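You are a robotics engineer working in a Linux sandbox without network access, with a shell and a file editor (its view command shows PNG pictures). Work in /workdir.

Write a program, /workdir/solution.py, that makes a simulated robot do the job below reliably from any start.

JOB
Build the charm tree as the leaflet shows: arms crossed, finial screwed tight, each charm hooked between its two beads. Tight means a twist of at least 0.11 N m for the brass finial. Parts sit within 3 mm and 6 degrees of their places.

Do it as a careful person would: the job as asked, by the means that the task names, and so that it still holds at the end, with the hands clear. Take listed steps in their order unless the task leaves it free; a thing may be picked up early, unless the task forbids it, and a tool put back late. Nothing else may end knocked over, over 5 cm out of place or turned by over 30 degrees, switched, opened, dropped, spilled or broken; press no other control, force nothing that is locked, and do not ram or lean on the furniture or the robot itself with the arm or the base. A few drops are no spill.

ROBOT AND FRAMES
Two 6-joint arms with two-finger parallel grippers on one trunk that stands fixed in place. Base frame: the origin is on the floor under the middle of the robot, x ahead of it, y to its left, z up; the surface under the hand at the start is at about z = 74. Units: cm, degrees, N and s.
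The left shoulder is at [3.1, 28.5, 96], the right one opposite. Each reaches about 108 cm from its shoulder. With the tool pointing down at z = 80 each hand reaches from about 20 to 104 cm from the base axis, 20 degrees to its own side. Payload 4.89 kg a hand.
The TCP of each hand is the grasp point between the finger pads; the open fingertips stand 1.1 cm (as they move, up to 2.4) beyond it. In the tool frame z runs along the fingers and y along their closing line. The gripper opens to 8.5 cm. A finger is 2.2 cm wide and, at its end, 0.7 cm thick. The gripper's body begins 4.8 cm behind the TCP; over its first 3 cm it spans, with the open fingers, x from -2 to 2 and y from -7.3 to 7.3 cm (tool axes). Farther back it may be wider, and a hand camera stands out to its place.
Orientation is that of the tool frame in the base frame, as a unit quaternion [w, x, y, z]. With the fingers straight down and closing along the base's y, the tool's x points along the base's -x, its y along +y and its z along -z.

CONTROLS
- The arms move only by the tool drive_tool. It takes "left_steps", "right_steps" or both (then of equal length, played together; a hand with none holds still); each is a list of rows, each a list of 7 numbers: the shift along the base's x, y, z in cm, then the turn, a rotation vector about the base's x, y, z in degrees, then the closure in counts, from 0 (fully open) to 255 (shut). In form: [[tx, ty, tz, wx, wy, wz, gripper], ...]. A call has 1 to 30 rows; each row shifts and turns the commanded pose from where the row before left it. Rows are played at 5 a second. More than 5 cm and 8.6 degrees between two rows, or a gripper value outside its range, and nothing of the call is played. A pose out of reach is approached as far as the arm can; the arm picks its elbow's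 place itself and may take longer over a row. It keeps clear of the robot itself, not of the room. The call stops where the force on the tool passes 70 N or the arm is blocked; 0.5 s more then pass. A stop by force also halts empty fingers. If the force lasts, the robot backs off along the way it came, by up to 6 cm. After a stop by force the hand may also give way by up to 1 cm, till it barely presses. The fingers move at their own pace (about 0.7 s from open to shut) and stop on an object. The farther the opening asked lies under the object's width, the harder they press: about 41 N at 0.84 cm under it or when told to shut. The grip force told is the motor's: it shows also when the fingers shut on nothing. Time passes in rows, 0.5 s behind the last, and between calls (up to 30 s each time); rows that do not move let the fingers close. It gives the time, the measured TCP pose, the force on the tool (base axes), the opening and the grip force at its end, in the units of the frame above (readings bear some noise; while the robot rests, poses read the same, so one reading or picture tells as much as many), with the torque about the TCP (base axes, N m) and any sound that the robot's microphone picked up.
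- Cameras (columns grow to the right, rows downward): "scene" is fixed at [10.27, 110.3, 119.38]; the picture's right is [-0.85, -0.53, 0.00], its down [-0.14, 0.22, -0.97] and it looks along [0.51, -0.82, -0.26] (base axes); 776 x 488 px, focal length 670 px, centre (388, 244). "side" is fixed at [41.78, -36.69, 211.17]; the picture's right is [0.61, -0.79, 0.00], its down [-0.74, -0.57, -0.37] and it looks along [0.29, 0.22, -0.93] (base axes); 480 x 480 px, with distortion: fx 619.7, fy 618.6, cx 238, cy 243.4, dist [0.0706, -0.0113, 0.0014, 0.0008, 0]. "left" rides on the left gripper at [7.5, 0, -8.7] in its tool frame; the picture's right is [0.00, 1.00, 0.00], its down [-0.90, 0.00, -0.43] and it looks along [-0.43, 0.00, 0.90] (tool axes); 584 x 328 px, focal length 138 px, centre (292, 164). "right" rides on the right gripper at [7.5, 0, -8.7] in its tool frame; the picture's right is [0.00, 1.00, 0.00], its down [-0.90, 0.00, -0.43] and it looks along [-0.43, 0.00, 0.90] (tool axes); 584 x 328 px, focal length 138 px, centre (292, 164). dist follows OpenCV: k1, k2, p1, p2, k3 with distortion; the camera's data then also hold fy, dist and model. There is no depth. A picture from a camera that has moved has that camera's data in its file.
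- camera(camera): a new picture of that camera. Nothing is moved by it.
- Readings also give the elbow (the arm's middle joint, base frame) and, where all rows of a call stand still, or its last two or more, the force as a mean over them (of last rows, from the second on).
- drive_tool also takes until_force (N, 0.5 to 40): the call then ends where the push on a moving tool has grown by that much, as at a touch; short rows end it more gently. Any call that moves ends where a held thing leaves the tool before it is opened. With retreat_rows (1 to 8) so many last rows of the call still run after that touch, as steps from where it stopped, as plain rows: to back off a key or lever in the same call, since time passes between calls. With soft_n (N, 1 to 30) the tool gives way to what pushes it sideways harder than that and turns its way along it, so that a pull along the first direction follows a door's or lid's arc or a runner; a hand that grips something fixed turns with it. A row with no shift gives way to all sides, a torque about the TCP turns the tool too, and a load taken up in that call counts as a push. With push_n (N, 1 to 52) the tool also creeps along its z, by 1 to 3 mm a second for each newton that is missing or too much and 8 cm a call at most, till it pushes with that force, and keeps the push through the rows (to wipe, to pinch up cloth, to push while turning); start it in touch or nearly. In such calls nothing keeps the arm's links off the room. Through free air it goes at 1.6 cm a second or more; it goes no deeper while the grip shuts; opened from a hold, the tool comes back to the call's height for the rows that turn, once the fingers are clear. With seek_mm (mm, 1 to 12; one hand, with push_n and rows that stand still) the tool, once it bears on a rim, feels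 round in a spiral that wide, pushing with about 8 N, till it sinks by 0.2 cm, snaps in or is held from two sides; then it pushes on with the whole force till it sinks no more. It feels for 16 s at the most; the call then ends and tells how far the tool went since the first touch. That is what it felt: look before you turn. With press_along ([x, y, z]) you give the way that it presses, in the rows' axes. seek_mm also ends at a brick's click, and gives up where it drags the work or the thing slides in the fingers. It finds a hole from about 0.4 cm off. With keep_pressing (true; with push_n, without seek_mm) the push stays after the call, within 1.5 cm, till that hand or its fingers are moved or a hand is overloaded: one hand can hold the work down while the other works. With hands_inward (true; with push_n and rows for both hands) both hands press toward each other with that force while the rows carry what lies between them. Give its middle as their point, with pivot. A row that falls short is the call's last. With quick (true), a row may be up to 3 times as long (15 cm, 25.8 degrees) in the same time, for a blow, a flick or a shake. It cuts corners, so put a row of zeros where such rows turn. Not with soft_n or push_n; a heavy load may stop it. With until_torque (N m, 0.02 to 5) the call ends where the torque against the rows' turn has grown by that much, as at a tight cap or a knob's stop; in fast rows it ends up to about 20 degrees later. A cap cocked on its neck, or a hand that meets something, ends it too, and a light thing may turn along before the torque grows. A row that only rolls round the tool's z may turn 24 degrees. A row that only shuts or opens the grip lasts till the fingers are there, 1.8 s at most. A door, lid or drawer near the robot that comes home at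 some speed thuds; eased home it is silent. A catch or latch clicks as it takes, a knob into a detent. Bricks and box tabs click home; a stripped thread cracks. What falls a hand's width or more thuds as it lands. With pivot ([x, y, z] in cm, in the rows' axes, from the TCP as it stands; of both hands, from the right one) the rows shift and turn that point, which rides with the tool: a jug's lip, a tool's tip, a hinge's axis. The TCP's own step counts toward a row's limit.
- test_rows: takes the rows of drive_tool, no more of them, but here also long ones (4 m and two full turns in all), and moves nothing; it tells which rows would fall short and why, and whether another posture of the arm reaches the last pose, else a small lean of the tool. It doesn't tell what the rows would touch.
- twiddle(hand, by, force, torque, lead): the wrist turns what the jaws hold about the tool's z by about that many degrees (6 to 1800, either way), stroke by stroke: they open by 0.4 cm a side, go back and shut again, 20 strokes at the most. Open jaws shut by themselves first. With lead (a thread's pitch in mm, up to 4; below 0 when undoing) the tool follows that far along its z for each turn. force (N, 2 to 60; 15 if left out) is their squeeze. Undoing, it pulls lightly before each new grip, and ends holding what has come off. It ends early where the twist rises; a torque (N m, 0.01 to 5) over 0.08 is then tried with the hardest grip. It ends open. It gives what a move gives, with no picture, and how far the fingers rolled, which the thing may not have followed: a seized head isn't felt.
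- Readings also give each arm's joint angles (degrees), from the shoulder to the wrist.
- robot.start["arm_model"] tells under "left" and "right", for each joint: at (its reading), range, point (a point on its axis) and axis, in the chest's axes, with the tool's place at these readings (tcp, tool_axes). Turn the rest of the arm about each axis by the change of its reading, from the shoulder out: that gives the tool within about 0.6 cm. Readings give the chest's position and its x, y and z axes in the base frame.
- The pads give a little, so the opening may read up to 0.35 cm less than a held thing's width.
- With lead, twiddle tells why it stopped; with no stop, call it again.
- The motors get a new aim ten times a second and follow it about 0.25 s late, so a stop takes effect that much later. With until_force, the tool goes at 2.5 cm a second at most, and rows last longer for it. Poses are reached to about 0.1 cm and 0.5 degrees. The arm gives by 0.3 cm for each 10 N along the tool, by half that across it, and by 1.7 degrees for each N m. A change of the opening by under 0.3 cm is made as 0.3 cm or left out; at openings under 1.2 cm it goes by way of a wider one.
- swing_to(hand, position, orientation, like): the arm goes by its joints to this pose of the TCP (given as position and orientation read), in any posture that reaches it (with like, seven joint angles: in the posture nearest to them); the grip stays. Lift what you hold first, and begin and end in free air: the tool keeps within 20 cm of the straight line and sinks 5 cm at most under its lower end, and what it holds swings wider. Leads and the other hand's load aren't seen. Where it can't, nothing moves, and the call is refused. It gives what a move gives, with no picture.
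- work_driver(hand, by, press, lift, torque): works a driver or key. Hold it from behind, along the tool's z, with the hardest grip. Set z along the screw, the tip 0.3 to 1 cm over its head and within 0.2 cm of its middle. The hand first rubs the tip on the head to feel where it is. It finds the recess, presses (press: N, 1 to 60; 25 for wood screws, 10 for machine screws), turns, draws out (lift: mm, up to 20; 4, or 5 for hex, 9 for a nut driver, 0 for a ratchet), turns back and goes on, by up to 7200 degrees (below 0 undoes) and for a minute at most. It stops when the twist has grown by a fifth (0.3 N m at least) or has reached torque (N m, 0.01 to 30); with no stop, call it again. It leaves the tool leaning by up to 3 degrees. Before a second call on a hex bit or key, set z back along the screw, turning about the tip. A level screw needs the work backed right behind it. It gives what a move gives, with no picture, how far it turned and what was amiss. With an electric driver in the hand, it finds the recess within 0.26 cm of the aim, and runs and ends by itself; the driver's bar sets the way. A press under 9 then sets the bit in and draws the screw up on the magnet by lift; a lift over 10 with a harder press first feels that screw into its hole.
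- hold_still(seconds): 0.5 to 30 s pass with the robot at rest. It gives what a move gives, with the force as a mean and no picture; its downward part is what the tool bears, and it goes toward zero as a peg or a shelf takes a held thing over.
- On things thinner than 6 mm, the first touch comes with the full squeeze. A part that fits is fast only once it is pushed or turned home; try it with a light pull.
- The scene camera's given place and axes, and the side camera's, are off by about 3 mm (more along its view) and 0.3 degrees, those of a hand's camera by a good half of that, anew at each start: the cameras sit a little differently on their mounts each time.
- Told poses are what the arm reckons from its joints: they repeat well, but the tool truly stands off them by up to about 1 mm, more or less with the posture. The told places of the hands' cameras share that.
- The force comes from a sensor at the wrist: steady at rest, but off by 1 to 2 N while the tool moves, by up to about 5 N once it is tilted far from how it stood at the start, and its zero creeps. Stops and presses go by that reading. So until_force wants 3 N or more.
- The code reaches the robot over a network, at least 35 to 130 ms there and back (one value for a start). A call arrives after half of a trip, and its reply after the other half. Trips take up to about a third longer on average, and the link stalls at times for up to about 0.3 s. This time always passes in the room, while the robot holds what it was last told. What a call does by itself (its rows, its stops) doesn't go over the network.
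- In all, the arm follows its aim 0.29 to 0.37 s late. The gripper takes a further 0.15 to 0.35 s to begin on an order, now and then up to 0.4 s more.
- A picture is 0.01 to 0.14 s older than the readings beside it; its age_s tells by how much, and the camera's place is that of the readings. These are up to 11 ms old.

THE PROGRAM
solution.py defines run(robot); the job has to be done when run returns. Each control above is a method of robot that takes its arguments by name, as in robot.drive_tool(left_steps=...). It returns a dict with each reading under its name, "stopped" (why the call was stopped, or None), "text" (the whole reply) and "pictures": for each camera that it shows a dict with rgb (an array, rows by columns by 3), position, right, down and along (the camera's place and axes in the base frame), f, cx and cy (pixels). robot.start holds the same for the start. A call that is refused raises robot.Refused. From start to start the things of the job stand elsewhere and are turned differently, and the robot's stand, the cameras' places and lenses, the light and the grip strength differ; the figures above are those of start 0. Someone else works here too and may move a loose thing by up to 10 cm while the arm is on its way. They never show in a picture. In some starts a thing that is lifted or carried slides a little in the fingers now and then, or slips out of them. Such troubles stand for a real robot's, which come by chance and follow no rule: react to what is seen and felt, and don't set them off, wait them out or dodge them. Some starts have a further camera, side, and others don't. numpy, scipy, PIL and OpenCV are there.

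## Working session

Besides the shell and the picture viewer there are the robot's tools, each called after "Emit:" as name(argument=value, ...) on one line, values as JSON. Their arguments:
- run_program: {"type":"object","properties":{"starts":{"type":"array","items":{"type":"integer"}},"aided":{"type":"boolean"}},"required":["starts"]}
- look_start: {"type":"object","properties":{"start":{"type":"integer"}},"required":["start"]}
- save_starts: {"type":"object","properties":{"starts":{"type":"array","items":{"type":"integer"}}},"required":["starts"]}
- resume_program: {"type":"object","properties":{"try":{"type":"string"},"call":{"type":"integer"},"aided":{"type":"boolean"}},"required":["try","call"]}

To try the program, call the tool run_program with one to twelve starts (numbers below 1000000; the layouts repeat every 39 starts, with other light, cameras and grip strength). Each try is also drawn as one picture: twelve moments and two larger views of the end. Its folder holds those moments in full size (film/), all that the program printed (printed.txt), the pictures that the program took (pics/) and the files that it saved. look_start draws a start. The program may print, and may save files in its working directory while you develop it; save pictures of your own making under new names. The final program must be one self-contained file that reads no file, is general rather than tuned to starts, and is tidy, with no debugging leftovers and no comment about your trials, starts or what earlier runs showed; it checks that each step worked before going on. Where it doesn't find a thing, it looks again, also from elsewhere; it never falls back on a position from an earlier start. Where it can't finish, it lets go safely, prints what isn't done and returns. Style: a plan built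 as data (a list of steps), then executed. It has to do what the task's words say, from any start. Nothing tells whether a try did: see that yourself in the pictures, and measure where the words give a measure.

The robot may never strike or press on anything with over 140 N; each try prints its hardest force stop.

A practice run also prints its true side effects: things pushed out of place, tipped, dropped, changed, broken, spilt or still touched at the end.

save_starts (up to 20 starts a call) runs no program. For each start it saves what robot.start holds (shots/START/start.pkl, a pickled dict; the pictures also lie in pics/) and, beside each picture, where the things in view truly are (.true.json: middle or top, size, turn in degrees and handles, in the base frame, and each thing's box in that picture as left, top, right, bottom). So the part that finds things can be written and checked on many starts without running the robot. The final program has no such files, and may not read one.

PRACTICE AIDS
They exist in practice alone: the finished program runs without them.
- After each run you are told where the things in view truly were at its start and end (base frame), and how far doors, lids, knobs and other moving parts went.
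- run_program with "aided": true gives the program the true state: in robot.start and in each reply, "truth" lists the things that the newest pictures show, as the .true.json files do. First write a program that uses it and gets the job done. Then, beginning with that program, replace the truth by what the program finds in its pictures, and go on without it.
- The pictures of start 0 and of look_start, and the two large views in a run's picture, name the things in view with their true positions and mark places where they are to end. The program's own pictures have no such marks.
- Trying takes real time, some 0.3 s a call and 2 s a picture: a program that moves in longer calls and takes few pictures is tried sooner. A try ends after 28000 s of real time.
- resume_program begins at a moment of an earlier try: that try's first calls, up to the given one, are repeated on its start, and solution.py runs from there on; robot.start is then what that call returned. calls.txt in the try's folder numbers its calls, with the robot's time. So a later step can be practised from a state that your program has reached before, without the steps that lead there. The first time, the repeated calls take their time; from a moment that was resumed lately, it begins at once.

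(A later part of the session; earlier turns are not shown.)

```bash
cd /workdir && cat src/h_job.py
```

```text
# ---------------------------------------------------------------------------------------------------
# Keeping track of the things on the table
# ---------------------------------------------------------------------------------------------------

class Watch(Hands):
    """The hands as observers. handled is the part last reached for, whose pose a setback puts in doubt."""

    def __init__(self, robot):
        super().__init__(robot)
        self.handled = None

    def survey(self):
        """Look over the whole table, and then from close by at each part that is not plainly where it was."""
        views, former = self.look_around(LOOKOUTS), self.bench.things
        fresh = Bench((), *table_span(views))
        tree = [thing for thing in self.bench.tree() if thing is not self.handled]
        fresh.things = still_built(tree, views, fresh) if tree else []
        take_stock(views, fresh)
        if fresh.missing():
            views += self.look_around(FURTHER_LOOKOUTS)
            take_stock(views, fresh)
        sure, unsure = Bench((), fresh.edge, fresh.ends), []
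        for thing in fresh.things:
            same = [old for old in former if old.kind == thing.kind and norm(old.middle() - thing.middle()) < 0.7
                    and old is not self.handled and old not in sure.things]
            if same or thing.kind in BULKY or not former:
                sure.things.append(same[0] if same else thing)
            else:
                unsure.append(thing)
        unsure = [old for old in former if old not in sure.things and old.kind in sure.missing()] + unsure
        self.bench = Bench(sure.things + unsure, sure.edge, sure.ends)
        for thing in unsure:
            if thing.kind in sure.missing() and (thing.kind.endswith('block') or self.study(thing, sure.things)):
                sure.things.append(thing)
            else:
                self.bench.things.remove(thing)
        for kind in sure.missing():
            self.seek(kind, views)

    def seek(self, kind, views):
        """Look from close by at the few places where a missing part seems to show, on the table or on a thing."""
        rests = [Rest(shift(z=up) @ pose, yaws) for up in (0, 1.6, 2.8) for pose, yaws in MODELS[kind].rests]
        tried = []
        for _, thing in suspects(kind, rests, views, self.bench, count=16):
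            if len(tried) < 4 and all(norm(thing.middle() - middle) > 2.0 for middle in tried):
                tried.append(thing.middle())
                if self.study(thing, self.bench.things):
                    self.bench.things.append(thing)
                    return

    def study(self, thing, things):
        """Look at a part from several sides and set its pose right; gives whether it is there at all."""
        views, expected, middle = [], thing.pose, thing.middle()
        for hand, pose in self.bench.close_lookouts(thing):
            with suppress(Setback):
                self.go(hand, pose)
                self.open(hand)
                views.append(self.look(hand))
        if len(views) < 2 or find_any_way_up(thing, views, things) < 0.2 + LEAST_MATCH[thing.kind] / 2:
            return False
        if thing.seat is not None and norm((thing.middle() - middle) / (0.7, 0.7, 1.4)) < 1:
            thing.pose = expected
        else:
            thing.seat = None
            thing.settle(0.35)
        return True

    def locate(self, group, view, spread, **how):
        """Set right, from close by, the poses of things that should be about where they were seen."""
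        before = [thing.pose for thing in group]
        fit(group, [view], self.bench.things, spread, **how)
        if gap(group[0].pose, before[0]) > 1.2 or not agrees(group[0], [view], self.bench.things):
            for thing, pose in zip(group, before):
                thing.pose = pose
            raise Setback(f'the {group[0].kind} is not where it should be')

    def locate_loose(self, thing, view):
        turning = 2 if thing.kind == 'arm' or lean(thing.pose) > 45 else 0
        self.locate([thing], view, (0.4, 0.4, 0, 0, 0, turning), frame=shift(*thing.middle()))

    def locate_tree(self, part, view, focus):
        """See where the tree stands, most exactly one part of it near a point."""
        tree = [part] + [thing for thing in self.bench.tree() if thing is not part]
        self.locate(tree, view, AS_A_TREE, frame=shift(*focus), focus=focus)
        if part.kind == 'arm':
            self.locate([part], view, (0.2, 0.2, 0.05, 0, 0.7, 1.5), frame=part.pose @ shift(z=0.7), focus=focus,
                        reaches=(3, 1.5))

    def seen_in_hand(self, view, guess, slips=(0,)):
        """How well the held part shows, and its pose in the tool's frame, if it slid down by about one of slips.

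        It keeps to the guess unless the view speaks clearly against it. A part that hangs far down from
        the fingers may also have swung in them.
        """
        thing, things = self.held.thing, self.bench.things
        upright = shift(*place(view.tool, (0, 0, 1.4))) @ turn(z=heading(view.tool @ turn(z=90)) - 90)
        spread = (0.05, 0.03, 0.4, 0.3, 0.3 if thing.kind in ('spacer', 'finial') else 1.5, 0.3)
        known, thing.pose = thing.pose, view.tool @ guess
        tried = [(1.2 * (match([thing], [view], things) or 0), guess)] if self.held.seen is not None else []

        def weigh(trust):
            tried.append((trust * (match([thing], [view], things) or 0), inv(view.tool) @ thing.pose))

        for slip in slips:
            thing.pose = shift(z=-slip) @ view.tool @ guess
            fit([thing], [view], things, spread, upright, thing.pose[:3, 3], (4, 2, 1.5))
            weigh(0.9 if slip else 1)
        if self.held.seen is not None and thing.kind.endswith(('mast', 'charm')):
            thing.pose = view.tool @ max(tried, key=lambda option: option[0])[1]
            fit([thing], [view], things, (0.3, 0.05, 1, 0.3, 5, 0.3), upright, reaches=(4, 3, 2, 1.5, 1.5))
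            weigh(0.9)
        thing.pose = known
        return max(tried, key=lambda option: option[0])

    def has_grip(self):
        return abs(self.width(self.held.hand) - self.held.grip.width) < 0.4

    def feel_grip(self):
        if not self.has_grip():
            raise Setback(f'the {self.held.thing.kind} is not rightly in the fingers')

    def regrip(self, change):
        """Allow for a change, in the tool's frame, of the held part's pose."""
        hand, thing, grip, seen = self.held
        self.held = Hold(hand, thing, grip._replace(pose=grip.pose @ inv(change)), seen)
        thing.pose = self.tool(hand) @ inv(self.held.grip.pose)

    def gauge_grip(self, view):
        """See whether the held part has slid in the fingers since it was last seen there, and allow for it."""
        self.feel_grip()
        _, thing, _, earlier = self.held
        agreement, seen = self.seen_in_hand(view, earlier, np.arange(0, thing.model.slack, 0.5))
        if agreement < LEAST_MATCH[thing.kind] / 2:
            raise Setback(f'the {thing.kind} has turned in the fingers')
        self.held = self.held._replace(seen=seen)
        self.regrip(seen @ inv(earlier))


# ---------------------------------------------------------------------------------------------------
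# The job: taking a part, bringing it to its place, and checking it there
# ---------------------------------------------------------------------------------------------------

NUDGES = sorted(((0.16 * (i + k % 2 / 2), 0.14 * k) for i in range(-4, 4) for k in range(-2, 3)),
                key=lambda nudge: np.hypot(nudge[0], 1.5 * nudge[1]))[:27]
TIGHT, PITCH = 0.2, 1.0
TRIES = 6


class Job(Watch):
    """The actions that a plan's steps can name; each raises Setback where it does not work out.

    results holds, for each step that is done, the part that it built in.
    """

    def __init__(self, robot, plan):
        super().__init__(robot)
        self.plan, self.site, self.results = plan, None, {}

    def frame(self, name):
        """The tree's frame, as given by the part that the step of this name built in."""
        part = self.results[name]
        return part.pose @ inv(part.seat)

    def tool_for(self, pose):
        """The tool's pose that gives the held part a pose."""
        return pose @ self.held.grip.pose

    def choose(self, thing, goals, way, rescue=False, held=None):
        """The easiest transfer of a thing that also has a clear way through the air, or None."""
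        for transfer in islice(self.bench.transfers(thing, goals, way, rescue, held), 12):
            _, hand, _, grip, goal = transfer
            start = shift(z=0 if held else self.bench.lift(thing)) @ gripping(thing, grip)
            arrival = on_way(goal, way[0]) @ grip.pose
            if self.way(hand, start, arrival, PARKED[other(hand)], Hold(hand, thing, grip)):
                return transfer
        return None

    def aim(self, goals, way):
        """The one of the goals that the held part is best brought to."""
        transfer = self.choose(self.held.thing, goals, way, held=self.held)
        if transfer is None:
            raise Setback(f'the {self.held.thing.kind} cannot be brought to its place as it is held')
        return transfer.goal

    def grasp(self, hand, thing, grip, spare):
        """Reach for a part with the fingers so much wider than it, see that it is between them, and shut them."""
        self.handled = thing
        self.open(hand, grip.width + spare)
        self.go(hand, way_in(gripping(thing, grip))[0])
        self.locate_loose(thing, self.look(hand))
        above, _, pose = way_in(gripping(thing, grip))
        self.slide(hand, above @ shift(z=0.5))
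        self.guarded(hand, pose)
        before = thing.pose
        self.locate_loose(thing, self.look(hand))
        if gap(thing.pose, before) > 0.5:
            raise Setback(f'the {thing.kind} has moved')
        self.shut(hand)
        x, _, z = place(inv(pose), self.tool(hand)[:3, 3])
        self.held = Hold(hand, thing, Grip(grip.pose @ shift(x, 0, z), grip.width))
        self.held = self.held._replace(seen=self.seen_in_hand(self.look(hand), inv(self.held.grip.pose))[1])

    def take(self, transfer):
        """Grip a part and lift it clear, farther if it slides on the way up."""
        _, hand, thing, grip, _ = transfer
        self.grasp(hand, thing, grip, OPEN_TO_TAKE)
        self.feel_grip()
        height = thing.middle()[2] + self.bench.lift(thing)
        for _ in range(3):
            if thing.middle()[2] < height - 0.3:
                self.slide(hand, shift(z=height - thing.middle()[2]) @ self.tool(hand), 0.6)
                self.gauge_grip(self.look(hand))

    def let_go(self, pose):
        """Open a little, which leaves the part in a pose, and draw the hand back."""
        hand, thing, grip, _ = self.held
        self.open(hand, max(self.width(hand), grip.width) + OPEN_TO_LEAVE)
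        thing.pose = pose
        self.guarded(hand, way_in(self.tool(hand))[0])

    def set_down(self, goals, **guard):
        """Bring the held part to one of some goals on the bare table, and see that it rests there."""
        hand, thing, *_ = self.held
        goal = self.aim(goals, SETTING)
        self.go(hand, self.tool_for(SETTING[0] @ goal), **guard)
        self.gauge_grip(self.look(hand))
        self.slide(hand, self.tool_for(SETTING[1] @ goal), 0.4, until_force=BUMP)
        self.slide(hand, self.tool_for(shift(z=-0.25) @ goal), 0.12, until_force=TOUCH)
        self.feel_grip()
        if thing.pose[2, 3] > goal[2, 3] + 0.7:
            self.slide(hand, shift(z=1.5) @ self.tool(hand), 0.5)
            raise Setback(f'there is something under the {thing.kind}')
        self.let_go(thing.pose)
        if lean(thing.pose) < 45:
            thing.settle(np.inf)
            self.locate_loose(thing, self.look(hand))
        elif not self.study(thing, self.bench.things):
            raise Setback(f'the {thing.kind} is not where it was laid')

    def move(self, thing, goals):
        """Move a part to one of some goals on the bare table; gives whether there is a way to."""
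        transfer = self.choose(thing, goals, SETTING, rescue=True)
        if transfer:
            self.take(transfer)
            self.set_down(goals)
        return transfer is not None

    def draw_out(self, thing):
        """Pinch a hemmed-in part wherever it is free, and lay it on open ground; gives whether there is a way to."""
        goals = self.bench.resting_places(thing, self.site, as_it_is=True)
        for hold in self.bench.tight_holds(thing):
            if self.choose(thing, goals, SETTING, held=hold):
                hand, _, grip, _ = hold
                self.grasp(hand, thing, grip, OPEN_TO_PINCH)
                self.held = self.held._replace(grip=self.held.grip._replace(width=max(self.width(hand), 0.6)))
                self.feel_grip()
                self.set_down(goals, until_force=BUMP)
                return True
        return False

    def fetch(self, step, site):
        """Take a step's part so that it can be brought to a tree at a site, by way of open ground if need be.

        One that has fallen over comes first; if it is hemmed in, its neighbours are set aside, or it is drawn out.
        """
        kind, goals, way = step.kind, goals_for(step, site), step.way
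        for _ in range(5):
            fallen = [thing for thing in self.bench.loose(kind) if lean(thing.pose) > 10]
            things = fallen or self.bench.lined_up(self.undone(), site)
            for thing in things:
                if transfer := self.choose(thing, goals, way):
                    return self.take(transfer)
            if not (any(self.move(thing, self.bench.stopovers(thing, self.site, goals, way)) for thing in things)
                    or any(self.move(each, self.bench.resting_places(each, self.site))
                           for thing in things for each in self.bench.neighbours(thing))
                    or any(self.draw_out(thing) for thing in things)):
                break
        raise Setback(f'no {kind} is seen that can be brought to its place')

    def lower(self, pose, goal, way):
        """Lower the held part from a pose, slowly where it may touch; gives the height reached over a goal."""
        hand, thing, *_ = self.held
        _, mouth, end = (offset[2, 3] for offset in way)
        poses = []
        while (height := pose[2, 3] - goal[2, 3]) > end - 0.35:
            pose = shift(z=-0.35 if end + 0.9 < height < mouth - 0.5 else -0.12) @ pose
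            poses.append(self.tool_for(pose))
        self.play(hand, poses, until_force=TOUCH)
        self.feel_grip()
        return thing.pose[2, 3] - goal[2, 3]

    def touch_down(self, goal, way, nudge, height):
        """Bring the held part to a height, a nudge beside a goal, and lower it from there."""
        hand, thing, *_ = self.held
        aside = self.tool_for(goal)[:3, 1]
        x, y, _ = nudge @ np.array([np.cross(aside, (0, 0, 1)), aside])
        self.slide(hand, shift(z=max(goal[2, 3] + height - thing.pose[2, 3], 0)) @ self.tool(hand), 0.3, pause=0)
        self.slide(hand, self.tool_for(shift(x, y, height) @ goal), 0.4)
        return self.lower(shift(x, y, height) @ goal, goal, way)

    def sink(self, goal, way):
        """Lower the held part along a way of heights; gives whether it got down.

        A first stop may be a mere graze. Stopped again, it stands on the rim, and is lifted and tried a
        little to one side. Where the way down is too short to be judged by eye, the rim's height is felt first.
        """
        hand, thing, *_ = self.held
        clear, mouth, end = (offset[2, 3] for offset in way)
        height, down = clear - 0.5, end + min(0.8, 0.6 * (mouth - end))
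        if mouth - end < 1:
            error = self.touch_down(goal, way, (0, 0.55), height) - mouth
            self.regrip(shift(*(-error * self.tool(hand)[2, :3])))
            height = mouth + 0.4
        for nudge in NUDGES:
            reached = self.touch_down(goal, way, nudge, height)
            if reached > down:
                reached = self.lower(thing.pose, goal, way)
            if reached > end + 0.8 and abs(reached - mouth) > 0.35:
                with suppress(Setback):
                    self.gauge_grip(self.look(hand))
                reached = thing.pose[2, 3] - goal[2, 3]
            if reached < down:
                return True
            height = reached + 0.45
        self.slide(hand, shift(z=clear - reached) @ self.tool(hand), 0.5)
        return False

    def hook(self, goal, way):
        """Lead the held charm's hook over the rod and down onto it; gives whether it got there."""
        hand, thing, *_ = self.held
        corners = [self.tool_for(goal @ offset) for offset in way]
        for stretch, stride in ((corners[1:2], 0.4), (corners[2:], 0.18)):
            poses = [pose for a, b in zip([self.tool(hand)] + stretch, stretch) for pose in line(a, b, stride)]
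            if self.play(hand, poses, until_force=TOUCH):
                break
        self.feel_grip()
        if gap(thing.pose, goal) < 0.65:
            return True
        reached = np.argmin([gap(self.tool(hand), corner) for corner in corners[:-1]])
        for corner in corners[reached::-1]:
            self.slide(hand, corner, 0.3)
        return False

    def build_in(self, step, fitting):
        """Take a step's part, see it and the tree from close by, fit it on, and see that it stays."""
        self.fetch(step, self.frame(step.on))
        hand, thing, *_ = self.held
        seat = inv(self.frame(step.on)) @ self.aim(goals_for(step, self.frame(step.on)), step.way)
        for _ in range(2):
            for up, aside in step.looks:
                goal = self.frame(step.on) @ seat
                over = self.tool_for(shift(z=up) @ goal @ step.way[0])
                self.go(hand, max((over @ shift(y=side) for side in (aside, -aside)), key=ARMS[hand].reaches))
                view = self.look(hand)
                self.gauge_grip(view)
                self.locate_tree(self.results[step.on], view, (goal @ step.way[1])[:3, 3])
            goal = self.frame(step.on) @ seat
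            self.slide(hand, self.tool_for(goal @ step.way[0]), 0.7)
            self.results[step.name], thing.seat = thing, seat
            if fitting(goal, step.way):
                break
            thing.seat = None
        else:
            raise Setback(f'the {thing.kind} does not go on')
        self.let_go(goal)
        self.locate([thing], self.look(hand), (0.2, 0.2, 0.2, 0, 0, 0), reaches=(3, 1.5))
        thing.pose = goal

    def stand_foot(self, step):
        """Stand the foot, square to the fingers, where the tree can be reached from all sides."""
        if not self.bench.all('foot'):
            raise Setback('the foot is not seen')
        self.site = self.bench.choose_site(self.plan)
        if self.site is None:
            raise Setback('there is no room for the tree')
        for thing in self.bench.in_the_way(self.site):
            if not self.move(thing, self.bench.resting_places(thing, self.site)):
                raise Setback(f'the {thing.kind} is in the way')
        self.fetch(step, self.site)
        foot = self.held.thing
        self.set_down(goals_for(step, self.site))
        self.results[step.name], foot.seat = foot, turn(z=90 * round(heading(inv(self.site) @ foot.pose) / 90))

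    def put_on(self, step):
        self.build_in(step, self.sink)

    def hang(self, step):
        self.build_in(step, self.hook)

    def screw_down(self, step):
        """Take the finial from straight above and turn it until the wrist feels it tight, twice over."""
        finial = self.handled = self.results[step.on]

        def effort(option):
            hand, pose, width = option[0], finial.pose @ option[1].pose, option[1].width + OPEN_TO_TAKE
            cost = strain(hand, way_in(pose), width, self.bench.balls(), self.bench.edge)
            return cost + np.nan_to_num(abs(ARMS[hand].joints(pose)[0, 5])) / 90 + gap(self.tool(hand), pose) / 50

        hand, grip = min(product(HANDS, grips_to(0.35, 2.95, AROUND, [0])), key=effort)
        self.open(hand, grip.width + OPEN_TO_TAKE)
        self.go(hand, way_in(finial.pose @ grip.pose)[0])
        self.locate_tree(finial, self.look(hand), finial.pose[:3, 3])
        above, _, pose = way_in(shift(*finial.pose[:3, 3]) @ turn(z=heading(finial.pose)) @ grip.pose)
        self.slide(hand, above @ shift(z=0.5))
        self.guarded(hand, pose)
        stops = 0
        for _ in range(7):
            reply = self.robot.twiddle(hand=hand, by=60 if stops else 720, force=15, torque=TIGHT, lead=PITCH)
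            stops = stops + 1 if 'torque asked for' in (self.note(reply) or '') else 0
            if stops == 2:
                break
        self.guarded(hand, way_in(self.tool(hand))[0])
        if stops < 2:
            raise Setback('the finial does not come tight')
        finial.pose, finial.seat = self.frame(step.on) @ step.seat, step.seat
        self.locate_tree(finial, self.look(hand), finial.pose[:3, 3])
        self.results[step.name] = finial

    def inspect(self, step):
        """Look over the finished tree."""
        self.review()
        if self.undone() == [step]:
            self.results[step.name] = self.results[step.on]

    def review(self):
        """Survey the table; a step whose part is not seen in its place is no longer done."""
        self.survey()
        self.results = {name: part for name, part in self.results.items() if part in self.bench.tree()}
        if 'foot' in self.results:
            self.site = self.frame('foot')

    def undone(self):
        return [step for step in self.plan if self.results.get(step.name) not in self.bench.tree()]

    def unload(self):
        """Empty the hands and draw them back. What is held goes onto open ground, or else straight down."""
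        if self.held:
            self.play(self.held.hand, [], pause=3)
        if self.held and self.held.thing.seat is None and self.has_grip():
            with suppress(Setback):
                self.set_down(self.bench.resting_places(self.held.thing, self.site))
        if self.held:
            hand, thing, *_ = self.held
            if thing.seat is not None:
                step = next(step for step in self.plan if self.results.get(step.name) is thing)
                self.let_go(self.frame(step.on) @ thing.seat)
            elif self.width(hand) > 0.3:
                height = (thing.balls()[:, 2] - thing.balls()[:, 3]).min() - TABLE
                self.slide(hand, shift(z=-max(height, 0)) @ self.tool(hand), 0.4, until_force=TOUCH)
                self.let_go(thing.pose)
            else:
                self.bench.things.remove(thing)
                self.let_go(thing.pose)
        for hand in HANDS:
            if gap(self.tool(hand), PARKED[hand]) > 2:
                self.slide(hand, self.tool(hand) @ shift(z=-3), 0.5, until_force=BUMP)

    def carry_out(self):
        """Do the steps in their order, each anew after a setback, and end with both hands empty and clear."""
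        mishaps, tries, upset = (Setback, self.robot.Refused), Counter(), True
        while upset or self.undone():
            name = 'looking round' if upset else self.undone()[0].name
            tries[name] += 1
            if tries[name] > TRIES:
                break
            try:
                if upset:
                    self.unload()
                    self.review()
                    tries[name], upset = 0, False
                else:
                    self.handled = None
                    self.undone()[0].action(self, self.undone()[0])
            except mishaps as mishap:
                print(f'{name}: {mishap}')
                upset = True
        with suppress(*mishaps):
            self.unload()
        for hand in HANDS:
            with suppress(*mishaps):
                self.park(hand)
```

```bash
cd /workdir && for s in 408 422; do echo "=== $s"; awk '/DROP/{p=1} p' runs/035_start$s/log.txt | grep -v "^ *\[" | grep -v "look v.*look_around\|locate" | sed 's/{.held.*//' | cut -c1-190 | head -70; done
```

```text
=== 408
 770.8 c262 DROP red charm travel 1 1 (73.0 -1.8 95.9)
 775.8 c264 !! FAILED second red charm the red charm has slipped out
 820.3 c285 look v089 left study-new (72.9 -1.6 88.9) tilt 0
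 832.2 c288 look v090 right study-new (76.2 -4.0 87.9) tilt 25
 838.5 c290 look v091 right study-new (65.8 -4.6 85.3) tilt 50
 838.5 c290   study True loose (72.8 -1.5 78.9) (73.0 -1.5 78.5) red charm err (0.03 0.04 -0.02) yaw -1.9 lean 0.0/0 match 0.47
 838.5 c290 survey 16 things; tree 9 [] []
 838.5 c290 == STEP second red charm real 1313
 838.5 c290   choose red charm {} None 0.1s
 838.5 c290 == DRAW 1.2 lean 0 red charm err (0.03 0.04 -0.02) yaw -1.9 lean 0.0/0
 838.5 c290   draw_out False
 838.5 c290 == DRAW 1.9 lean 0 red charm err (0.03 0.04 -0.02) yaw -1.9 lean 0.0/0
 838.5 c290   choose red charm 
 858.9 c294 look v092 left grasp-new (73.0 -3.6 91.6) tilt 16
 863.4 c297 look v093 left grasp-new (72.9 -1.9 85.8) tilt 16
 866.0 c299 look v094 left grasp-new (72.9 -1.9 85.8) tilt 16
 866.0 c299   seen (-0.03 -0.01 0.17 0.09 0.31 0.02) match 0.51 red charm err (-0.00 -0.12 -0.02) yaw -46.9 lean 0.0/1
 866.0 c299   grasp 1.9 0.6 1.3
 866.0 c299   choose red charm 
         2.02498489e-02],
        -8.50908159e-03],
         2.02524042e+00],
         1.00000000e+00]]))} left cost 14.3 lean 0 tilt 16 width 0.60 closing 90 to lean 0 0.5s
 886.5 c302 look v095 left set_down-new (67.7 -27.9 87.3) tilt 16
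 886.5 c302   seen (0.00 0.00 0.00 0.00 0.00 0.00) match 0.43 red charm err (0.00 -0.01 0.02) yaw -47.3 lean 0.1/1
 886.5 c302   gauge (0.00 0.00 0.00) turn 0.0 before red charm err (0.00 -0.01 0.02) yaw -47.3 lean 0.1/1 after red charm err (0.00 -0.01 0.02) yaw -47.3 lean 0.1/1
 890.6 c304   stop: stopped in row 9 (left hand): FORCE | [] ('(-0.1 -0.4 1.2)', '(67.72 -28.50 83.97)', 0.6)
 896.1 c307 look v096 left set_down-new (67.7 -26.3 91.5) tilt 16
=== 422
 558.4 c184 DROP yellow charm travel 1 1 (73.4 -2.3 96.0)
 563.5 c186 !! FAILED second yellow charm the yellow charm has slipped out
 655.9 c220 look v070 right study-new (79.2 -9.3 85.0) tilt 25
 661.7 c222 look v071 right study-new (76.9 -8.3 84.9) tilt 25
 675.7 c225 look v072 left study-new (81.8 -1.5 84.9) tilt 25
 675.7 c225   study True loose (79.7 -5.2 75.9) (79.7 -5.6 76.0) yellow charm err (0.01 -0.15 -0.07) yaw 0.2 lean 70.5/70 match 0.50
 675.7 c225 survey 16 things; tree 7 [] ['yellow charm']
 675.7 c225 == STEP second yellow charm real 1069
 675.7 c225   choose yellow charm {} None 0.0s
 675.7 c225 == DRAW 1.9 lean 70 yellow charm err (0.01 -0.15 -0.07) yaw 0.2 lean 70.5/70
 675.7 c225   choose yellow charm 
 696.5 c229 look v073 right grasp-new (82.8 -9.8 85.7) tilt 0
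 701.0 c232 look v074 right grasp-new (82.9 -9.8 79.7) tilt 0
 703.3 c234 look v075 right grasp-new (82.9 -9.8 79.7) tilt 0
 703.3 c234   seen (-0.03 -0.01 -0.13 0.01 -0.36 -0.03) match 0.06 yellow charm err (0.76 0.61 -0.07) yaw -10.4 lean 70.5/70
 703.3 c234   grasp 1.9 1.97 1.3
 703.3 c234   choose yellow charm 
 726.0 c236 look v076 right set_down-new (72.5 -35.1 81.3) tilt 0
 726.0 c236   seen (0.00 0.00 0.00 0.00 0.00 0.00) match 0.08 yellow charm err (0.21 0.93 -0.04) yaw -11.2 lean 70.3/69
 726.0 c236 SETBACK in gauge_grip the yellow charm has turned in the fingers
 726.0 c236 SETBACK in set_down the yellow charm has turned in the fingers
 726.0 c236 SETBACK in draw_out the yellow charm has turned in the fingers
 726.0 c236 !! FAILED second yellow charm the yellow charm has turned in the fingers
 727.7 c237   choose yellow charm 
 744.3 c240 look v077 right set_down-new (63.4 24.4 86.2) tilt 71
 744.3 c240   seen (0.00 0.00 0.00 0.00 0.00 0.00) match 0.07 yellow charm err (-0.54 0.73 -0.19) yaw 2.7 lean 0.5/13
 744.3 c240 SETBACK in gauge_grip the yellow charm has turned in the fingers
 744.3 c240 SETBACK in set_down the yellow charm has turned in the fingers
 751.7 c243   stop:  | [('heard', 'thud')] 
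 814.3 c274 look v090 left study-new (69.0 25.5 87.5) tilt 25
 817.9 c276 look v091 left study-new (60.9 23.7 87.5) tilt 25
 822.5 c278 look v092 left study-new (63.6 29.4 87.5) tilt 25
 822.5 c278   study False loose (64.8 25.4 78.5) (59.1 22.7 79.4) yellow charm err (-9.97 13.43 -7.15) yaw -118.3 lean 126.2/2 match 0.00
 845.5 c281 look v093 right study-new (76.0 -51.6 94.3) tilt 0
 850.2 c283 look v094 right study-new (78.1 -55.3 93.3) tilt 25
 862.5 c286 look v095 right study-new (79.4 -49.1 93.3) tilt 25
 862.5 c286   study False loose (76.0 -51.6 84.3) (74.3 -52.9 90.4) yellow charm err (5.48 -62.34 5.04) yaw -37.8 lean 54.9/2 match 0.01
 869.3 c288 look v096 right study-new (76.0 -48.6 94.3) tilt 0
 874.1 c290 look v097 right study-new (78.1 -52.2 93.3) tilt 25
 886.5 c293 look v098 right study-new (79.5 -46.2 93.3) tilt 25
 886.5 c293   study False loose (76.0 -48.6 84.3) (74.0 -53.9 90.5) yellow charm err (5.21 -63.19 5.35) yaw 60.0 lean 46.8/2 match 0.03
 896.8 c296 look v099 right study-new (82.7 -52.1 90.0) tilt 0
 901.0 c298 look v100 right study-new (84.8 -48.5 89.1) tilt 25
 912.7 c301 look v101 right study-new (83.1 -56.5 89.1) tilt 25
 912.7 c301   study False loose (82.7 -52.2 80.1) (84.4 -57.3 78.3) yellow charm err (15.61 -66.95 -7.62) yaw 124.4 lean 92.7/2 match 0.02
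 918.6 c303 look v102 right study-new (78.4 -52.4 90.1) tilt 0
 923.5 c305 look v103 right study-new (80.6 -56.0 89.1) tilt 25
 935.8 c308 look v104 right study-new (81.9 -49.9 89.2) tilt 25
 935.8 c308   study False loose (78.4 -52.4 80.1) (76.5 -56.5 82.7) yellow charm err (7.88 -64.69 -2.21) yaw 131.4 lean 20.9/2 match 0.02
 935.8 c308 survey 15 things; tree 7 ['yellow charm'] []
 935.8 c308 == STEP second yellow charm real 1372
 935.8 c308 !! FAILED second yellow charm no yellow charm is seen that can be brought to its place
1009.8 c337 look v117 right study-new (76.8 -51.6 93.0) tilt 0
1014.5 c339 look v118 right study-new (79.0 -55.2 92.1) tilt 25
1026.8 c342 look v119 right study-new (80.2 -49.2 92.2) tilt 25
1026.8 c342   study False loose (76.8 -51.6 83.1) (75.6 -55.8 88.6) yellow charm err (6.69 -64.68 3.57) yaw 47.5 lean 27.6/2 match 0.02
1033.7 c344 look v120 right study-new (76.1 -48.7 94.2) tilt 0
1038.4 c346 look v121 right study-new (78.0 -52.4 93.4) tilt 25
1050.9 c349 look v122 right study-new (79.5 -46.3 93.3) tilt 25
1050.9 c349   study False loose (76.0 -48.7 84.3) (72.5 -43.9 87.8) yellow charm err (4.62 -52.43 2.60) yaw 3.0 lean 45.3/2 match 0.02
1057.7 c351 look v123 right study-new (77.9 -51.9 91.2) tilt 0
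1062.4 c353 look v124 right study-new (80.0 -55.6 90.3) tilt 25
1074.7 c356 look v125 right study-new (81.3 -49.5 90.4) tilt 25
1074.7 c356   study False loose (77.9 -51.9 81.3) (76.9 -56.0 85.6) yellow charm err (7.65 -64.48 0.46) yaw 160.2 lean 37.9/2 match 0.02
1085.0 c359 look v126 right study-new (83.7 -51.9 90.0) tilt 0
1089.5 c361 look v127 right study-new (85.8 -48.3 89.2) tilt 25
1101.1 c364 look v128 right study-new (84.1 -56.3 89.1) tilt 25
1101.1 c364   study False loose (83.7 -52.0 80.1) (85.8 -57.5 77.6) yellow charm err (17.68 -66.94 -8.67) yaw 13.4 lean 113.7/2 match 0.02
1101.1 c364 survey 15 things; tree 7 ['yellow charm'] []
1101.1 c364 == STEP second yellow charm real 1527
```

```bash
cd /workdir && cat src/d_bench.py; sed -n 150,283p src/b_parts.py
```

```text
# ---------------------------------------------------------------------------------------------------
# The bench: what stands where, and the choice of grips and of the tree's site
# ---------------------------------------------------------------------------------------------------

Transfer = namedtuple('Transfer', 'cost hand thing grip goal')
Hold = namedtuple('Hold', 'hand thing grip seen', defaults=(None,))

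BULKY = ('foot', 'mast block', 'charm block')
OPEN_TO_TAKE, OPEN_TO_PINCH, OPEN_TO_LEAVE = 2.0, 1.3, 1.2
BACK_OFF, LIFT = 6.0, 3.2
TREE_HEIGHT = 26.5
HELD_LEEWAY = 0.25
FLIPPED, NO_WAY = 12.0, 30.0


def strain(hand, poses, width, obstacles, edge, leeway=0.0):
    """How awkward a short run of tool poses is: 0 when easy, infinite when it cannot be done."""
    angles = ARMS[hand].joints(poses)
    if np.isnan(angles).any() or abs(np.diff(angles, axis=0)).max(initial=0) > 45:
        return np.inf
    spare = ARMS[hand].room(angles, width, obstacles, edge).min()
    if spare < -leeway:
        return np.inf
    margin = np.minimum(angles - JOINT_LOW, JOINT_HIGH - angles).min(0)
    tightness = np.maximum(0, 1 - margin / JOINT_EASE)
    return 1.5 * max(0, 1 - spare) + 12 * max(0, 0.25 - spare) + 3 * tightness @ tightness


def gripping(thing, grip):
    """The tool's pose to take a thing; one taken askew turns square as the fingers shut."""
    return thing.pose @ turn(z=grip.askew) @ grip.pose


def way_in(pose):
    return [pose @ shift(z=-back) for back in (BACK_OFF, BACK_OFF / 2, 0)]


def sinking(*heights):
    """A way down onto a goal, as shifts in the base frame."""
    return [shift(z=height) for height in heights]


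def on_way(goal, offset):
    """A goal shifted by an offset, whose z is upward and whose x and y go with the goal's heading."""
    level = turn(z=heading(goal))
    return shift(*place(level, offset[:3, 3])) @ goal


SETTING = sinking(1.5, 0.6, 0)


class Bench:
    """The things seen on the table, the x of its near edge and the y of its ends."""

    def __init__(self, things=(), edge=50.0, ends=(-90.0, 90.0)):
        self.things, self.edge, self.ends = list(things), edge, ends

    def all(self, kind):
        return [thing for thing in self.things if thing.kind == kind]

    def loose(self, kind):
        return [thing for thing in self.all(kind) if thing.seat is None]

    def tree(self):
        return [thing for thing in self.things if thing.seat is not None]

    def missing(self):
        """The kind of each thing that should be there and is not."""
        return [kind for kind, count in STOCK.items() for _ in range(count - len(self.all(kind)))]

    def balls(self, without=()):
        return np.vstack([thing.balls() for thing in self.things if thing not in without] + [(0, 0, 0, 0)])

    def lift(self, thing):
        """How far to lift a thing at first: less than usual where a charm hangs over it."""
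        hanging = self.balls([each for each in self.things if each.seat is None or not each.kind.endswith('charm')])
        return next((up for up in (LIFT, 2.4, 1.7) if apart(thing.balls() + (0, 0, up, 0), hanging) > 0.6), 1.0)

    def taking(self, hand, thing, grip):
        """The strain of reaching for a thing and lifting it."""
        pose = gripping(thing, grip)
        poses = way_in(pose) + [shift(z=self.lift(thing)) @ pose]
        return strain(hand, poses, grip.width + OPEN_TO_TAKE, self.balls(), self.edge)

    def leaving(self, hand, thing, grip, goal, way, leeway):
        """The strain of bringing a thing along a way to a goal, letting go and backing off."""
        course = [on_way(goal, offset) for offset in way]
        poses, others = [pose @ grip.pose for pose in course], self.balls([thing])
        cost = strain(hand, poses[:-1], grip.width, others, self.edge, leeway)
        if cost < np.inf:
            cost = max(cost, strain(hand, way_in(poses[-1]), grip.width + OPEN_TO_LEAVE,
                                    np.vstack([others, thing.balls(course[-1])]), self.edge, leeway))
            loose = self.balls([thing] + self.tree())
            if min(apart(thing.balls(pose), loose) for pose in course) < 0.4:
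                return np.inf
        return cost

    def transfers(self, thing, goals, way, rescue=False, held=None):
        """The ways to bring a thing to one of the goals, given as (pose, cost); the easiest first.

        Each is judged by its joint travel first, and more closely only once it heads the queue. A part
        that is held already may use up a little of the margin kept round the gripper.
        """
        grips = [held.grip] if held else [*thing.model.grips, *(thing.rescues() if rescue else [])]
        arrivals = np.array([on_way(goal, way[0]) for goal, _ in goals])
        queue, taking = [], {}
        for hand, grip in product([held.hand] if held else HANDS, grips if goals else []):
            start = ARMS[hand].joints(gripping(thing, grip), 12 if held else 0)
            if not np.isnan(start).any():
                ends = ARMS[hand].joints(arrivals @ grip.pose)
                costs = (norm((ends - start) * JOINT_TRAVEL, axis=1) + 0.15 * abs(ends[:, 5])) / 100 + grip.cost
                for k in np.flatnonzero(np.isfinite(costs)):
                    queue.append((costs[k] + goals[k][1], len(queue), bool(held), hand, thing, grip, goals[k][0]))
        heapq.heapify(queue)
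        while queue:
            cost, number, stage, *choice = heapq.heappop(queue)
            key = choice[0], id(choice[2])
            if stage == 2:
                yield Transfer(cost, *choice)
                continue
            if stage == 0 and key not in taking:
                taking[key] = self.taking(*choice[:3])
            cost += self.leaving(*choice, way, HELD_LEEWAY if held else 0) if stage else taking[key]
            if cost < np.inf:
                heapq.heappush(queue, (cost, number, stage + 1, *choice))

    def lined_up(self, steps, site):
        """The loose parts for the first of the steps, in the order that suits the later steps of its kind too."""
        def effort(thing, step):
            transfers = self.transfers(thing, goals_for(step, site), step.way)
            return next((transfer.cost for transfer in transfers), NO_WAY)

        things, alike = self.loose(steps[0].kind), [step for step in steps if step.kind == steps[0].kind]
        if len(things) < 2:
            return things
        return min(permutations(things), key=lambda order: sum(map(effort, order, alike)))

    def free_spots(self, radius, without, liking, count, keep_off=np.zeros((0, 4))):
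        """Up to count well-spread (cost, x, y) with room for a disc, the best liked first."""
        others = np.vstack([self.balls(without), keep_off])
        spots, chosen = [], []
        for x, y in product(np.arange(self.edge + radius + 2, self.edge + 33, 1.5), np.arange(-48, 48, 1.5)):
            room = (norm(others[:, :2] - (x, y), axis=1) - others[:, 3]).min() - radius
            if room > 1.0:
                spots.append((liking(x, y) + 2 * max(0, 1 - room / 5), x, y))
        for cost, x, y in sorted(spots):
            if len(chosen) < count and all(np.hypot(x - u, y - v) > 4 for _, u, v in chosen):
                chosen.append((cost, x, y))
        return chosen

    def in_the_way(self, site):
        """The small loose parts that stand on a site for the tree, or too close to it."""
        return [thing for thing in self.loose('spacer') + self.loose('finial') if gap(thing.pose, site) < 10.5]

    def neighbours(self, thing):
        """The loose parts that may keep the fingers from a thing, the nearest first."""
        gaps = {each: apart(each.balls(), thing.balls()) for each in self.things
                if each is not thing and each.seat is None and each.kind not in BULKY}
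        return sorted((each for each in gaps if gaps[each] < 4), key=gaps.get)

    def tight_holds(self, thing):
        """The few easiest holds on a hemmed-in part, with the fingers barely open and no room asked for over it."""
        obstacles, found = self.balls(), []
        for hand, grip in product(HANDS, thing.pinches()):
            cost = strain(hand, way_in(gripping(thing, grip)), grip.width + OPEN_TO_PINCH, obstacles, self.edge)
            found.append((cost + grip.cost, Hold(hand, thing, grip)))
        return [hold for cost, hold in sorted(found, key=lambda option: option[0])[:5] if cost < np.inf]

    def resting_places(self, thing, site, as_it_is=False):
        """Goals on the bare table for a part, to either side of the tree's site.

        If so asked, or as a last resort after a fall, it is only moved to open ground and stays the way up that it is.
        """
        stands = [(stand, 0.3 * rank) for rank, stand in enumerate([] if as_it_is else thing.model.stands)]
        if as_it_is or lean(thing.pose) > 30:
            attitude = shift(*-thing.middle()) @ thing.pose
            balls = thing.balls(attitude)
            stands.append((shift(z=(balls[:, 3] - balls[:, 2]).max()) @ attitude, 8))
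        keep_off = np.array([(*site[:3, 3], 13.0)])
        others, goals = np.vstack([self.balls([thing]), keep_off]), []
        spots = [spot for side in (-22, 22) for spot in self.free_spots(
            7 if as_it_is else 4, [thing], lambda x, y: np.hypot(max(x - 68, 0), 0.5 * (y - side)) / 10, 4, keep_off)]
        for (cost, x, y), yaw, (stand, penalty) in product(set(spots), range(0, 360, 30), stands):
            goal = shift(x, y, TABLE) @ turn(z=yaw) @ stand
            balls = thing.balls(goal)
            if apart(balls, others) > 1.5 and balls[:, 0].min() > self.edge + 2:
                goals.append((goal, cost + penalty))
        return goals

    def stopovers(self, thing, site, goals, way):
        """The few resting places that a part can be brought to, and taken from again to one of the goals."""
        good, tried = [], []
        for transfer in self.transfers(thing, self.resting_places(thing, site), SETTING, rescue=True):
            if len(good) == 6 or len(tried) == 60:
                break
            if not any(transfer.goal is goal for goal, _ in tried):
                tried.append((transfer.goal, 0))
                rested = Thing(thing.kind, transfer.goal)
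                rested.settle(np.inf)
                bench = Bench([rested if each is thing else each for each in self.things], self.edge)
                good += [(transfer.goal, onward.cost) for onward in islice(bench.transfers(rested, goals, way), 1)]
        return good or tried[:6]

    def rehearse(self, steps, site, limit):
        """What all the steps would cost with the tree at a site; infinite from the limit on."""
        bench = Bench([Thing(thing.kind, thing.pose) for thing in self.things], self.edge, self.ends)

        def move(thing, goals, way, seat=None):
            for transfer in bench.transfers(thing, goals, way):
                thing.pose, thing.seat = transfer.goal, seat
                return transfer.cost
            return NO_WAY

        from_above = way_in(shift(*site[:2, 3], TABLE + TREE_HEIGHT) @ DOWN)
        total = 0 if any(ARMS[hand].reaches(from_above) for hand in HANDS) else NO_WAY
        total += sum(2 + move(thing, bench.resting_places(thing, site), SETTING) for thing in bench.in_the_way(site))
        for k, step in enumerate(steps):
            if step.kind:
                for thing in bench.lined_up(steps[k:], site)[:1]:
                    total += move(thing, goals_for(step, site), step.way, step.seat)
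            elif step.seat is not None:
                for thing in bench.all(step.on):
                    thing.pose = site @ step.seat
            if total >= limit:
                return np.inf
        return total

    def choose_site(self, steps):
        """Where, and how turned, the foot should stand: well in from the table's edge, with reach to spare."""
        foot, inward = self.all('foot')[0], min(self.edge + 16, 76)

        def liking(x, y):
            here = shift(x, y, TABLE)
            return np.hypot(x - inward, 0.7 * y) / 4 + 2 * len(self.in_the_way(here)) + gap(here, foot.pose) / 30

        best, best_cost = None, 150
        small = self.loose('spacer') + self.loose('finial')
        for rank, (_, x, y) in enumerate(self.free_spots(7.2, [foot] + small, liking, 14)):
            for yaw in (-45, -90, 135, 90, 45, 0) if rank < 5 or best_cost > 45 else ():
                site = shift(x, y, TABLE) @ turn(z=yaw)
                crowding = 3 * max(0, 1 - apart(foot.balls(site), self.balls([foot] + self.in_the_way(site))) / 5)
                cost = crowding + max((inward - x) / 3, x - inward - 2, 0)
                rehearsal = self.rehearse(steps, site, best_cost - cost)
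                if rehearsal < np.inf:
                    rehearsal = (rehearsal + self.rehearse(steps, shift(x=1) @ site, 150)) / 2
                cost += rehearsal
                if cost < best_cost:
                    best, best_cost = site, cost
        return best

    def close_lookouts(self, thing, count=3):
        """Hands and poses from which to see a thing from close by and from sides well apart."""
        point, others = thing.middle(), self.balls([thing])
        obstacles = np.vstack([others, thing.balls() + (0, 0, 0, 1.5), (*point, 6.5 if 'charm' in thing.kind else 3.5)])
        options, chosen = [], []
        for hand, yaw, tilt, back in product(HANDS, range(0, 360, 24), (-25, 0, 25, 50, 70), (6, 10, 15, 21)):
            pose = shift(*point) @ turn(z=yaw) @ turn(y=-tilt) @ DOWN @ shift(z=-back)
            sight = place(pose, CAMERA) - point
            sight /= norm(sight)
            cost = strain(hand, [pose], WIDE_OPEN, obstacles, self.edge) + back / 5
            if cost < np.inf:
                hidden = apart(chain(point + 3 * sight, point + 14 * sight, 0.8), others) < 0
                options.append((cost + 4 * hidden + 4 * max(0, 0.55 - sight[2]), hand, pose, sight))
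        while options and len(chosen) < count:
            chosen.append(min(options, key=lambda option: option[0] + sum(
                0.5 * (option[1] != hand) + max(0, 55 - angle(option[3], sight)) / 8 for _, hand, _, sight in chosen)))
        return [(hand, pose) for _, hand, pose, _ in chosen]


def goals_for(step, site):
    """The poses, with their costs, in which a step's part may sit on a tree at a site.

    A hook faces as in the leaflet, and the other way only where that is out of reach.
    """
    if step.kind.endswith('charm'):
        return [(site @ step.seat, 0), (site @ step.seat @ turn(z=180), FLIPPED)]
    return [(site @ step.seat @ turn(z=yaw), 0) for yaw in MODELS[step.kind].turns]
    for way in (-90, 90):
        axis = shift(z=0.7) @ turn(y=way)
        solids += [lathe('gold', [(0.45, b - 0.45), (0.65, b - 0.15), (0.65, b + 0.15), (0.45, b + 0.45)], axis)
                   for b in beads]
        solids += [lathe('dark', [(0.4, start), (0.4, end - 0.45)], axis)
                   for start, end in zip([1.3] + [b + 0.45 for b in beads], beads)]
    balls = np.vstack([chain((-12, 0, 0.7), (12, 0, 0.7), 0.62, 0.9), ring(0.9, 0.7, 0.7, 4)])
    marks = [('gold', (side * b, 0, 0.7)) for b in beads for side in (-1, 1)]
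    marks += [('dark', (side * x, y, 0.7)) for side in (-1, 1)
              for x, y in ((0.8, 0.8), (0.8, -0.8), (2.2, 0), (3.4, 0), (8.4, 0))]
    rescues = grips_to(0.6, 2.6, (0, 180), [0] + both_ways(20, 35), cost=3)
    rescues += [Grip(shift(along, 0, 0.7) @ turn(x=roll) @ grip.pose, grip.width, 4 + abs(along) / 3 + abs(roll) / 90)
                for along, roll in product(both_ways(2.8, 8.4), range(-75, 76, 15))
                for grip in grips_at(0, 0.8, (0, 180), [0] + both_ways(25), 0.5)]
    stands = [np.eye(4)] + [shift(z=1.7) @ turn(x=roll) @ shift(z=-0.7) for roll in both_ways(20, 40)]
    return Model(solids, balls, marks, [Rest(np.eye(4), range(0, 180, 3))], (0, 180),
                 grips_to(0.2, 2.6, (0, 180), [0] + both_ways(20, 35)), rescues, stands, shift(z=1.4) @ DOWN)


def spacer_model():
    solids = [lathe('red', [(1.0, 0), (1.2, 0.25), (1.2, 3.75), (1.0, 4.0)])]
    marks = [('red', (0, 0, z)) for z in (0.4, 1.4, 2.6, 3.4)]
    grips = grips_to(1.0, 2.4, AROUND, [0, -50, -60, -70] + both_ways(20, 35), 1.1)
    grips += [grip for tilt, inset in FROM_THE_SIDE
              for grip in grips_at(2.4, 2.4, (0, 180), both_ways(tilt), inset + 0.2, 60, 3)]
    fallen = [lying(1.2, 2, range(0, 180, 15))]
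    return Model(solids, chain((0, 0, 1.1), (0, 0, 2.9), 1.2), marks, [Rest(np.eye(4), (0,)), *fallen], AROUND,
                 grips, from_any_side(solids, fallen), [np.eye(4)], shift(z=4) @ DOWN, 2.5)


def finial_model():
    solids = [lathe('gold', [(1.1, 0), (1.42, 0.3), (1.48, 0.6), (1.49, 1.55), (1.2, 2.1), (0.52, 2.7)], sides=24),
              lathe('gold', [(0.52, 2.7), (0.05, 3.4)], sides=8)]
    balls = np.array([(0, 0, 1.2, 1.45), (0, 0, 2.8, 0.5)])
    marks = [('gold', (x, y, z)) for x, y, z, _ in ring(0.8, 0.8, 0, 4)] + [('gold', (0, 0, 2.3))]
    grips = grips_to(0.25, 2.95, AROUND, [0, -50, -60, -70] + both_ways(20, 35))
    grips += grips_at(1.1, 2.95, (0, 180), both_ways(70, 80, 90, 100), 0.7, 80, 3)
    fallen = [lying(height, 1.35, range(0, 360, 30), tipped) for height, tipped in ((1.48, 85), (1.32, 128))]
    rescues = grips_at(1.1, 2.95, (0, 180), both_ways(115, 130, 145, 160, 175), 0.7, 130, 5)
    rescues += from_any_side(solids, fallen)
    return Model(solids, balls, marks, [Rest(np.eye(4), (0,)), *fallen], AROUND,
                 grips, rescues, [np.eye(4)] + [shift(z=0.55) @ turn(y=tilt) for tilt in both_ways(30)])


def charm_model(colour, pouch):
    loop = [(-0.87 * np.cos(a), 0.87 * np.sin(a)) for a in np.linspace(0, np.pi, 6)]
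    solids = band('gold', [(0, -3.5), (0, -2.6), (-0.87, -1.15)] + loop + [(0.87, -0.3)], 0.2, 0.7)
    solids += [lathe('red', [(0.62, -10.0), (0.42, -7.5)], flat=True, sides=8)]
    if pouch:
        solids += [lathe(colour, [(0.8, -7.6), (1.6, -7.1), (2.0, -6.1), (1.75, -5.1), (0.7, -3.9)]),
                   lathe(colour, [(0.7, -3.9), (1.05, -3.2)])]
    else:
        up = np.linspace(-1.35, 1.35, 8)
        solids += [lathe(colour, zip(1.9 * np.cos(up), 1.9 * np.sin(up) - 5.5))]
    belly, girth = (-5.9, 4.0) if pouch else (-5.5, 3.8)
    balls = np.vstack([[(0, 0, 0, 0.95), (-0.4, 0, -1.7, 0.6), (0, 0, -3.2, 0.9), (0, 0, belly, girth / 2)],
                       chain((0, 0, -9.4), (0, 0, -8.2), 0.6)])
    marks = [(colour, (x, y, z)) for x, y, z, _ in ring(1.1, -5.7, 0, 6)] + [(colour, (0, 0, -4.6))]
    rests = [Rest(shift(z=height), (0,)) for height in (10.4, 10.0, 13.0)] + [lying(1.9, belly, (0, 90))]
    return Model(solids, balls, marks, rests, (0,), grips_to(-0.9, 1.9, (90, 270), range(-30, 31, 5)),
                 stands=[shift(z=10.0)])


def block_model(x, y, height):
    marks = [('wood', (u, v, height)) for u, v in product((0.6 - x, 0, x - 0.6), np.linspace(0.6 - y, y - 0.6, 5))]
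    return Model([box('wood', x, y, (0, height), flat=True)], slab(x, y, height), marks,
                 [Rest(np.eye(4), range(0, 90 if x == y else 180, 4))])


CHARMS = {'yellow': True, 'red': False, 'green': True, 'blue': False}
MODELS = {'foot': foot_model(), 'mast': mast_model(), 'arm': arm_model(), 'spacer': spacer_model(),
          'finial': finial_model(), 'mast block': block_model(3.5, 3.5, 2.6), 'charm block': block_model(6.5, 13, 3.0),
          **{colour + ' charm': charm_model(colour, pouch) for colour, pouch in CHARMS.items()}}
STOCK = {'foot': 1, 'mast': 1, **{colour + ' charm': 2 for colour in ('green', 'blue', 'red', 'yellow')},
         'arm': 2, 'charm block': 1, 'mast block': 1, 'spacer': 1, 'finial': 1}


class Thing:
    """A part or block that has been seen; seat is its pose on the tree once it is built in."""

    def __init__(self, kind, pose, seat=None):
        self.kind, self.model, self.pose, self.seat = kind, MODELS[kind], pose, seat

    def balls(self, pose=None):
        balls = self.model.balls
        return np.c_[place(self.pose if pose is None else pose, balls[:, :3]), balls[:, 3]]

    def middle(self):
        return place(self.pose, self.model.middle)

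    def rescues(self):
        """Grips for setting it right after a fall; a charm is then taken by its round body, from any side."""
        if not self.kind.endswith('charm'):
            return self.model.rescues
        *belly, radius = max(self.balls(), key=lambda ball: ball[3])
        level = inv(self.pose) @ shift(*belly) @ turn(z=heading(self.pose @ turn(y=90)))
        pivot, grips = shift(z=FINGERTIP - 0.9), []
        for grip in grips_at(0, 2 * radius, AROUND, [0] + both_ways(15, 30, 45, 60, 72), 0.9, 30, 2):
            for roll in (0, 12, -12):
                pose = level @ grip.pose @ pivot @ turn(x=roll) @ inv(pivot)
                if abs(pose[2, 1]) < 0.55:
                    grips.append(Grip(pose, grip.width, grip.cost + abs(roll) / 10 + 2 * abs(pose[2, 1])))
        return grips

    def pinches(self):
        """Shallow grips for a tight spot; a charm is then caught by its body, its tassel or its hook."""
        if not self.kind.endswith('charm'):
            return self.model.rescues
        hook, _, _, belly, tassel, *_ = self.balls()
        grips = []
        for (cost, (x, y, z, radius)), tilt in product(enumerate((belly, tassel, hook)), range(-64, 65, 8)):
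            low = max(z - 0.5 * np.cos(np.radians(tilt)) - 1.1 * np.sin(np.radians(abs(tilt))), TABLE + 0.15)
            for grip in grips_to(low, 2 * radius, range(0, 360, 6), [tilt], 0.5, ideal=15, cost=cost):
                pose = inv(self.pose) @ shift(x, y) @ grip.pose
                if radius == belly[3] or abs(pose[2, 1]) < 0.5:
                    grips.append(grip._replace(pose=pose))
        return grips

    def unlikeness(self, a, b):
        """How far its shape in one pose stands off its shape in another."""
        return cdist(self.balls(a), self.balls(b)).min(1).max()

    def settle(self, within):
        """Of the poses in which it looks the same, take the one nearest to a rest; that very rest if it is near."""
        turns = range(360) if self.model.turns is AROUND else self.model.turns
        ends = [np.eye(4)] + [self.model.flip] * (self.model.flip is not None)
        options = []
        for end, yaw, rest in product(ends, turns, self.model.rests):
            pose = self.pose @ end @ turn(z=yaw)
            ground = pose @ inv(rest.pose)
            level = shift(*ground[:2, 3], TABLE) @ turn(z=heading(ground)) @ rest.pose
            options.append((lean(ground) + abs(ground[2, 3] - TABLE), pose, level))
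        _, pose, level = min(options, key=lambda option: option[0])
        self.pose = level if self.unlikeness(pose, level) < within else pose
```

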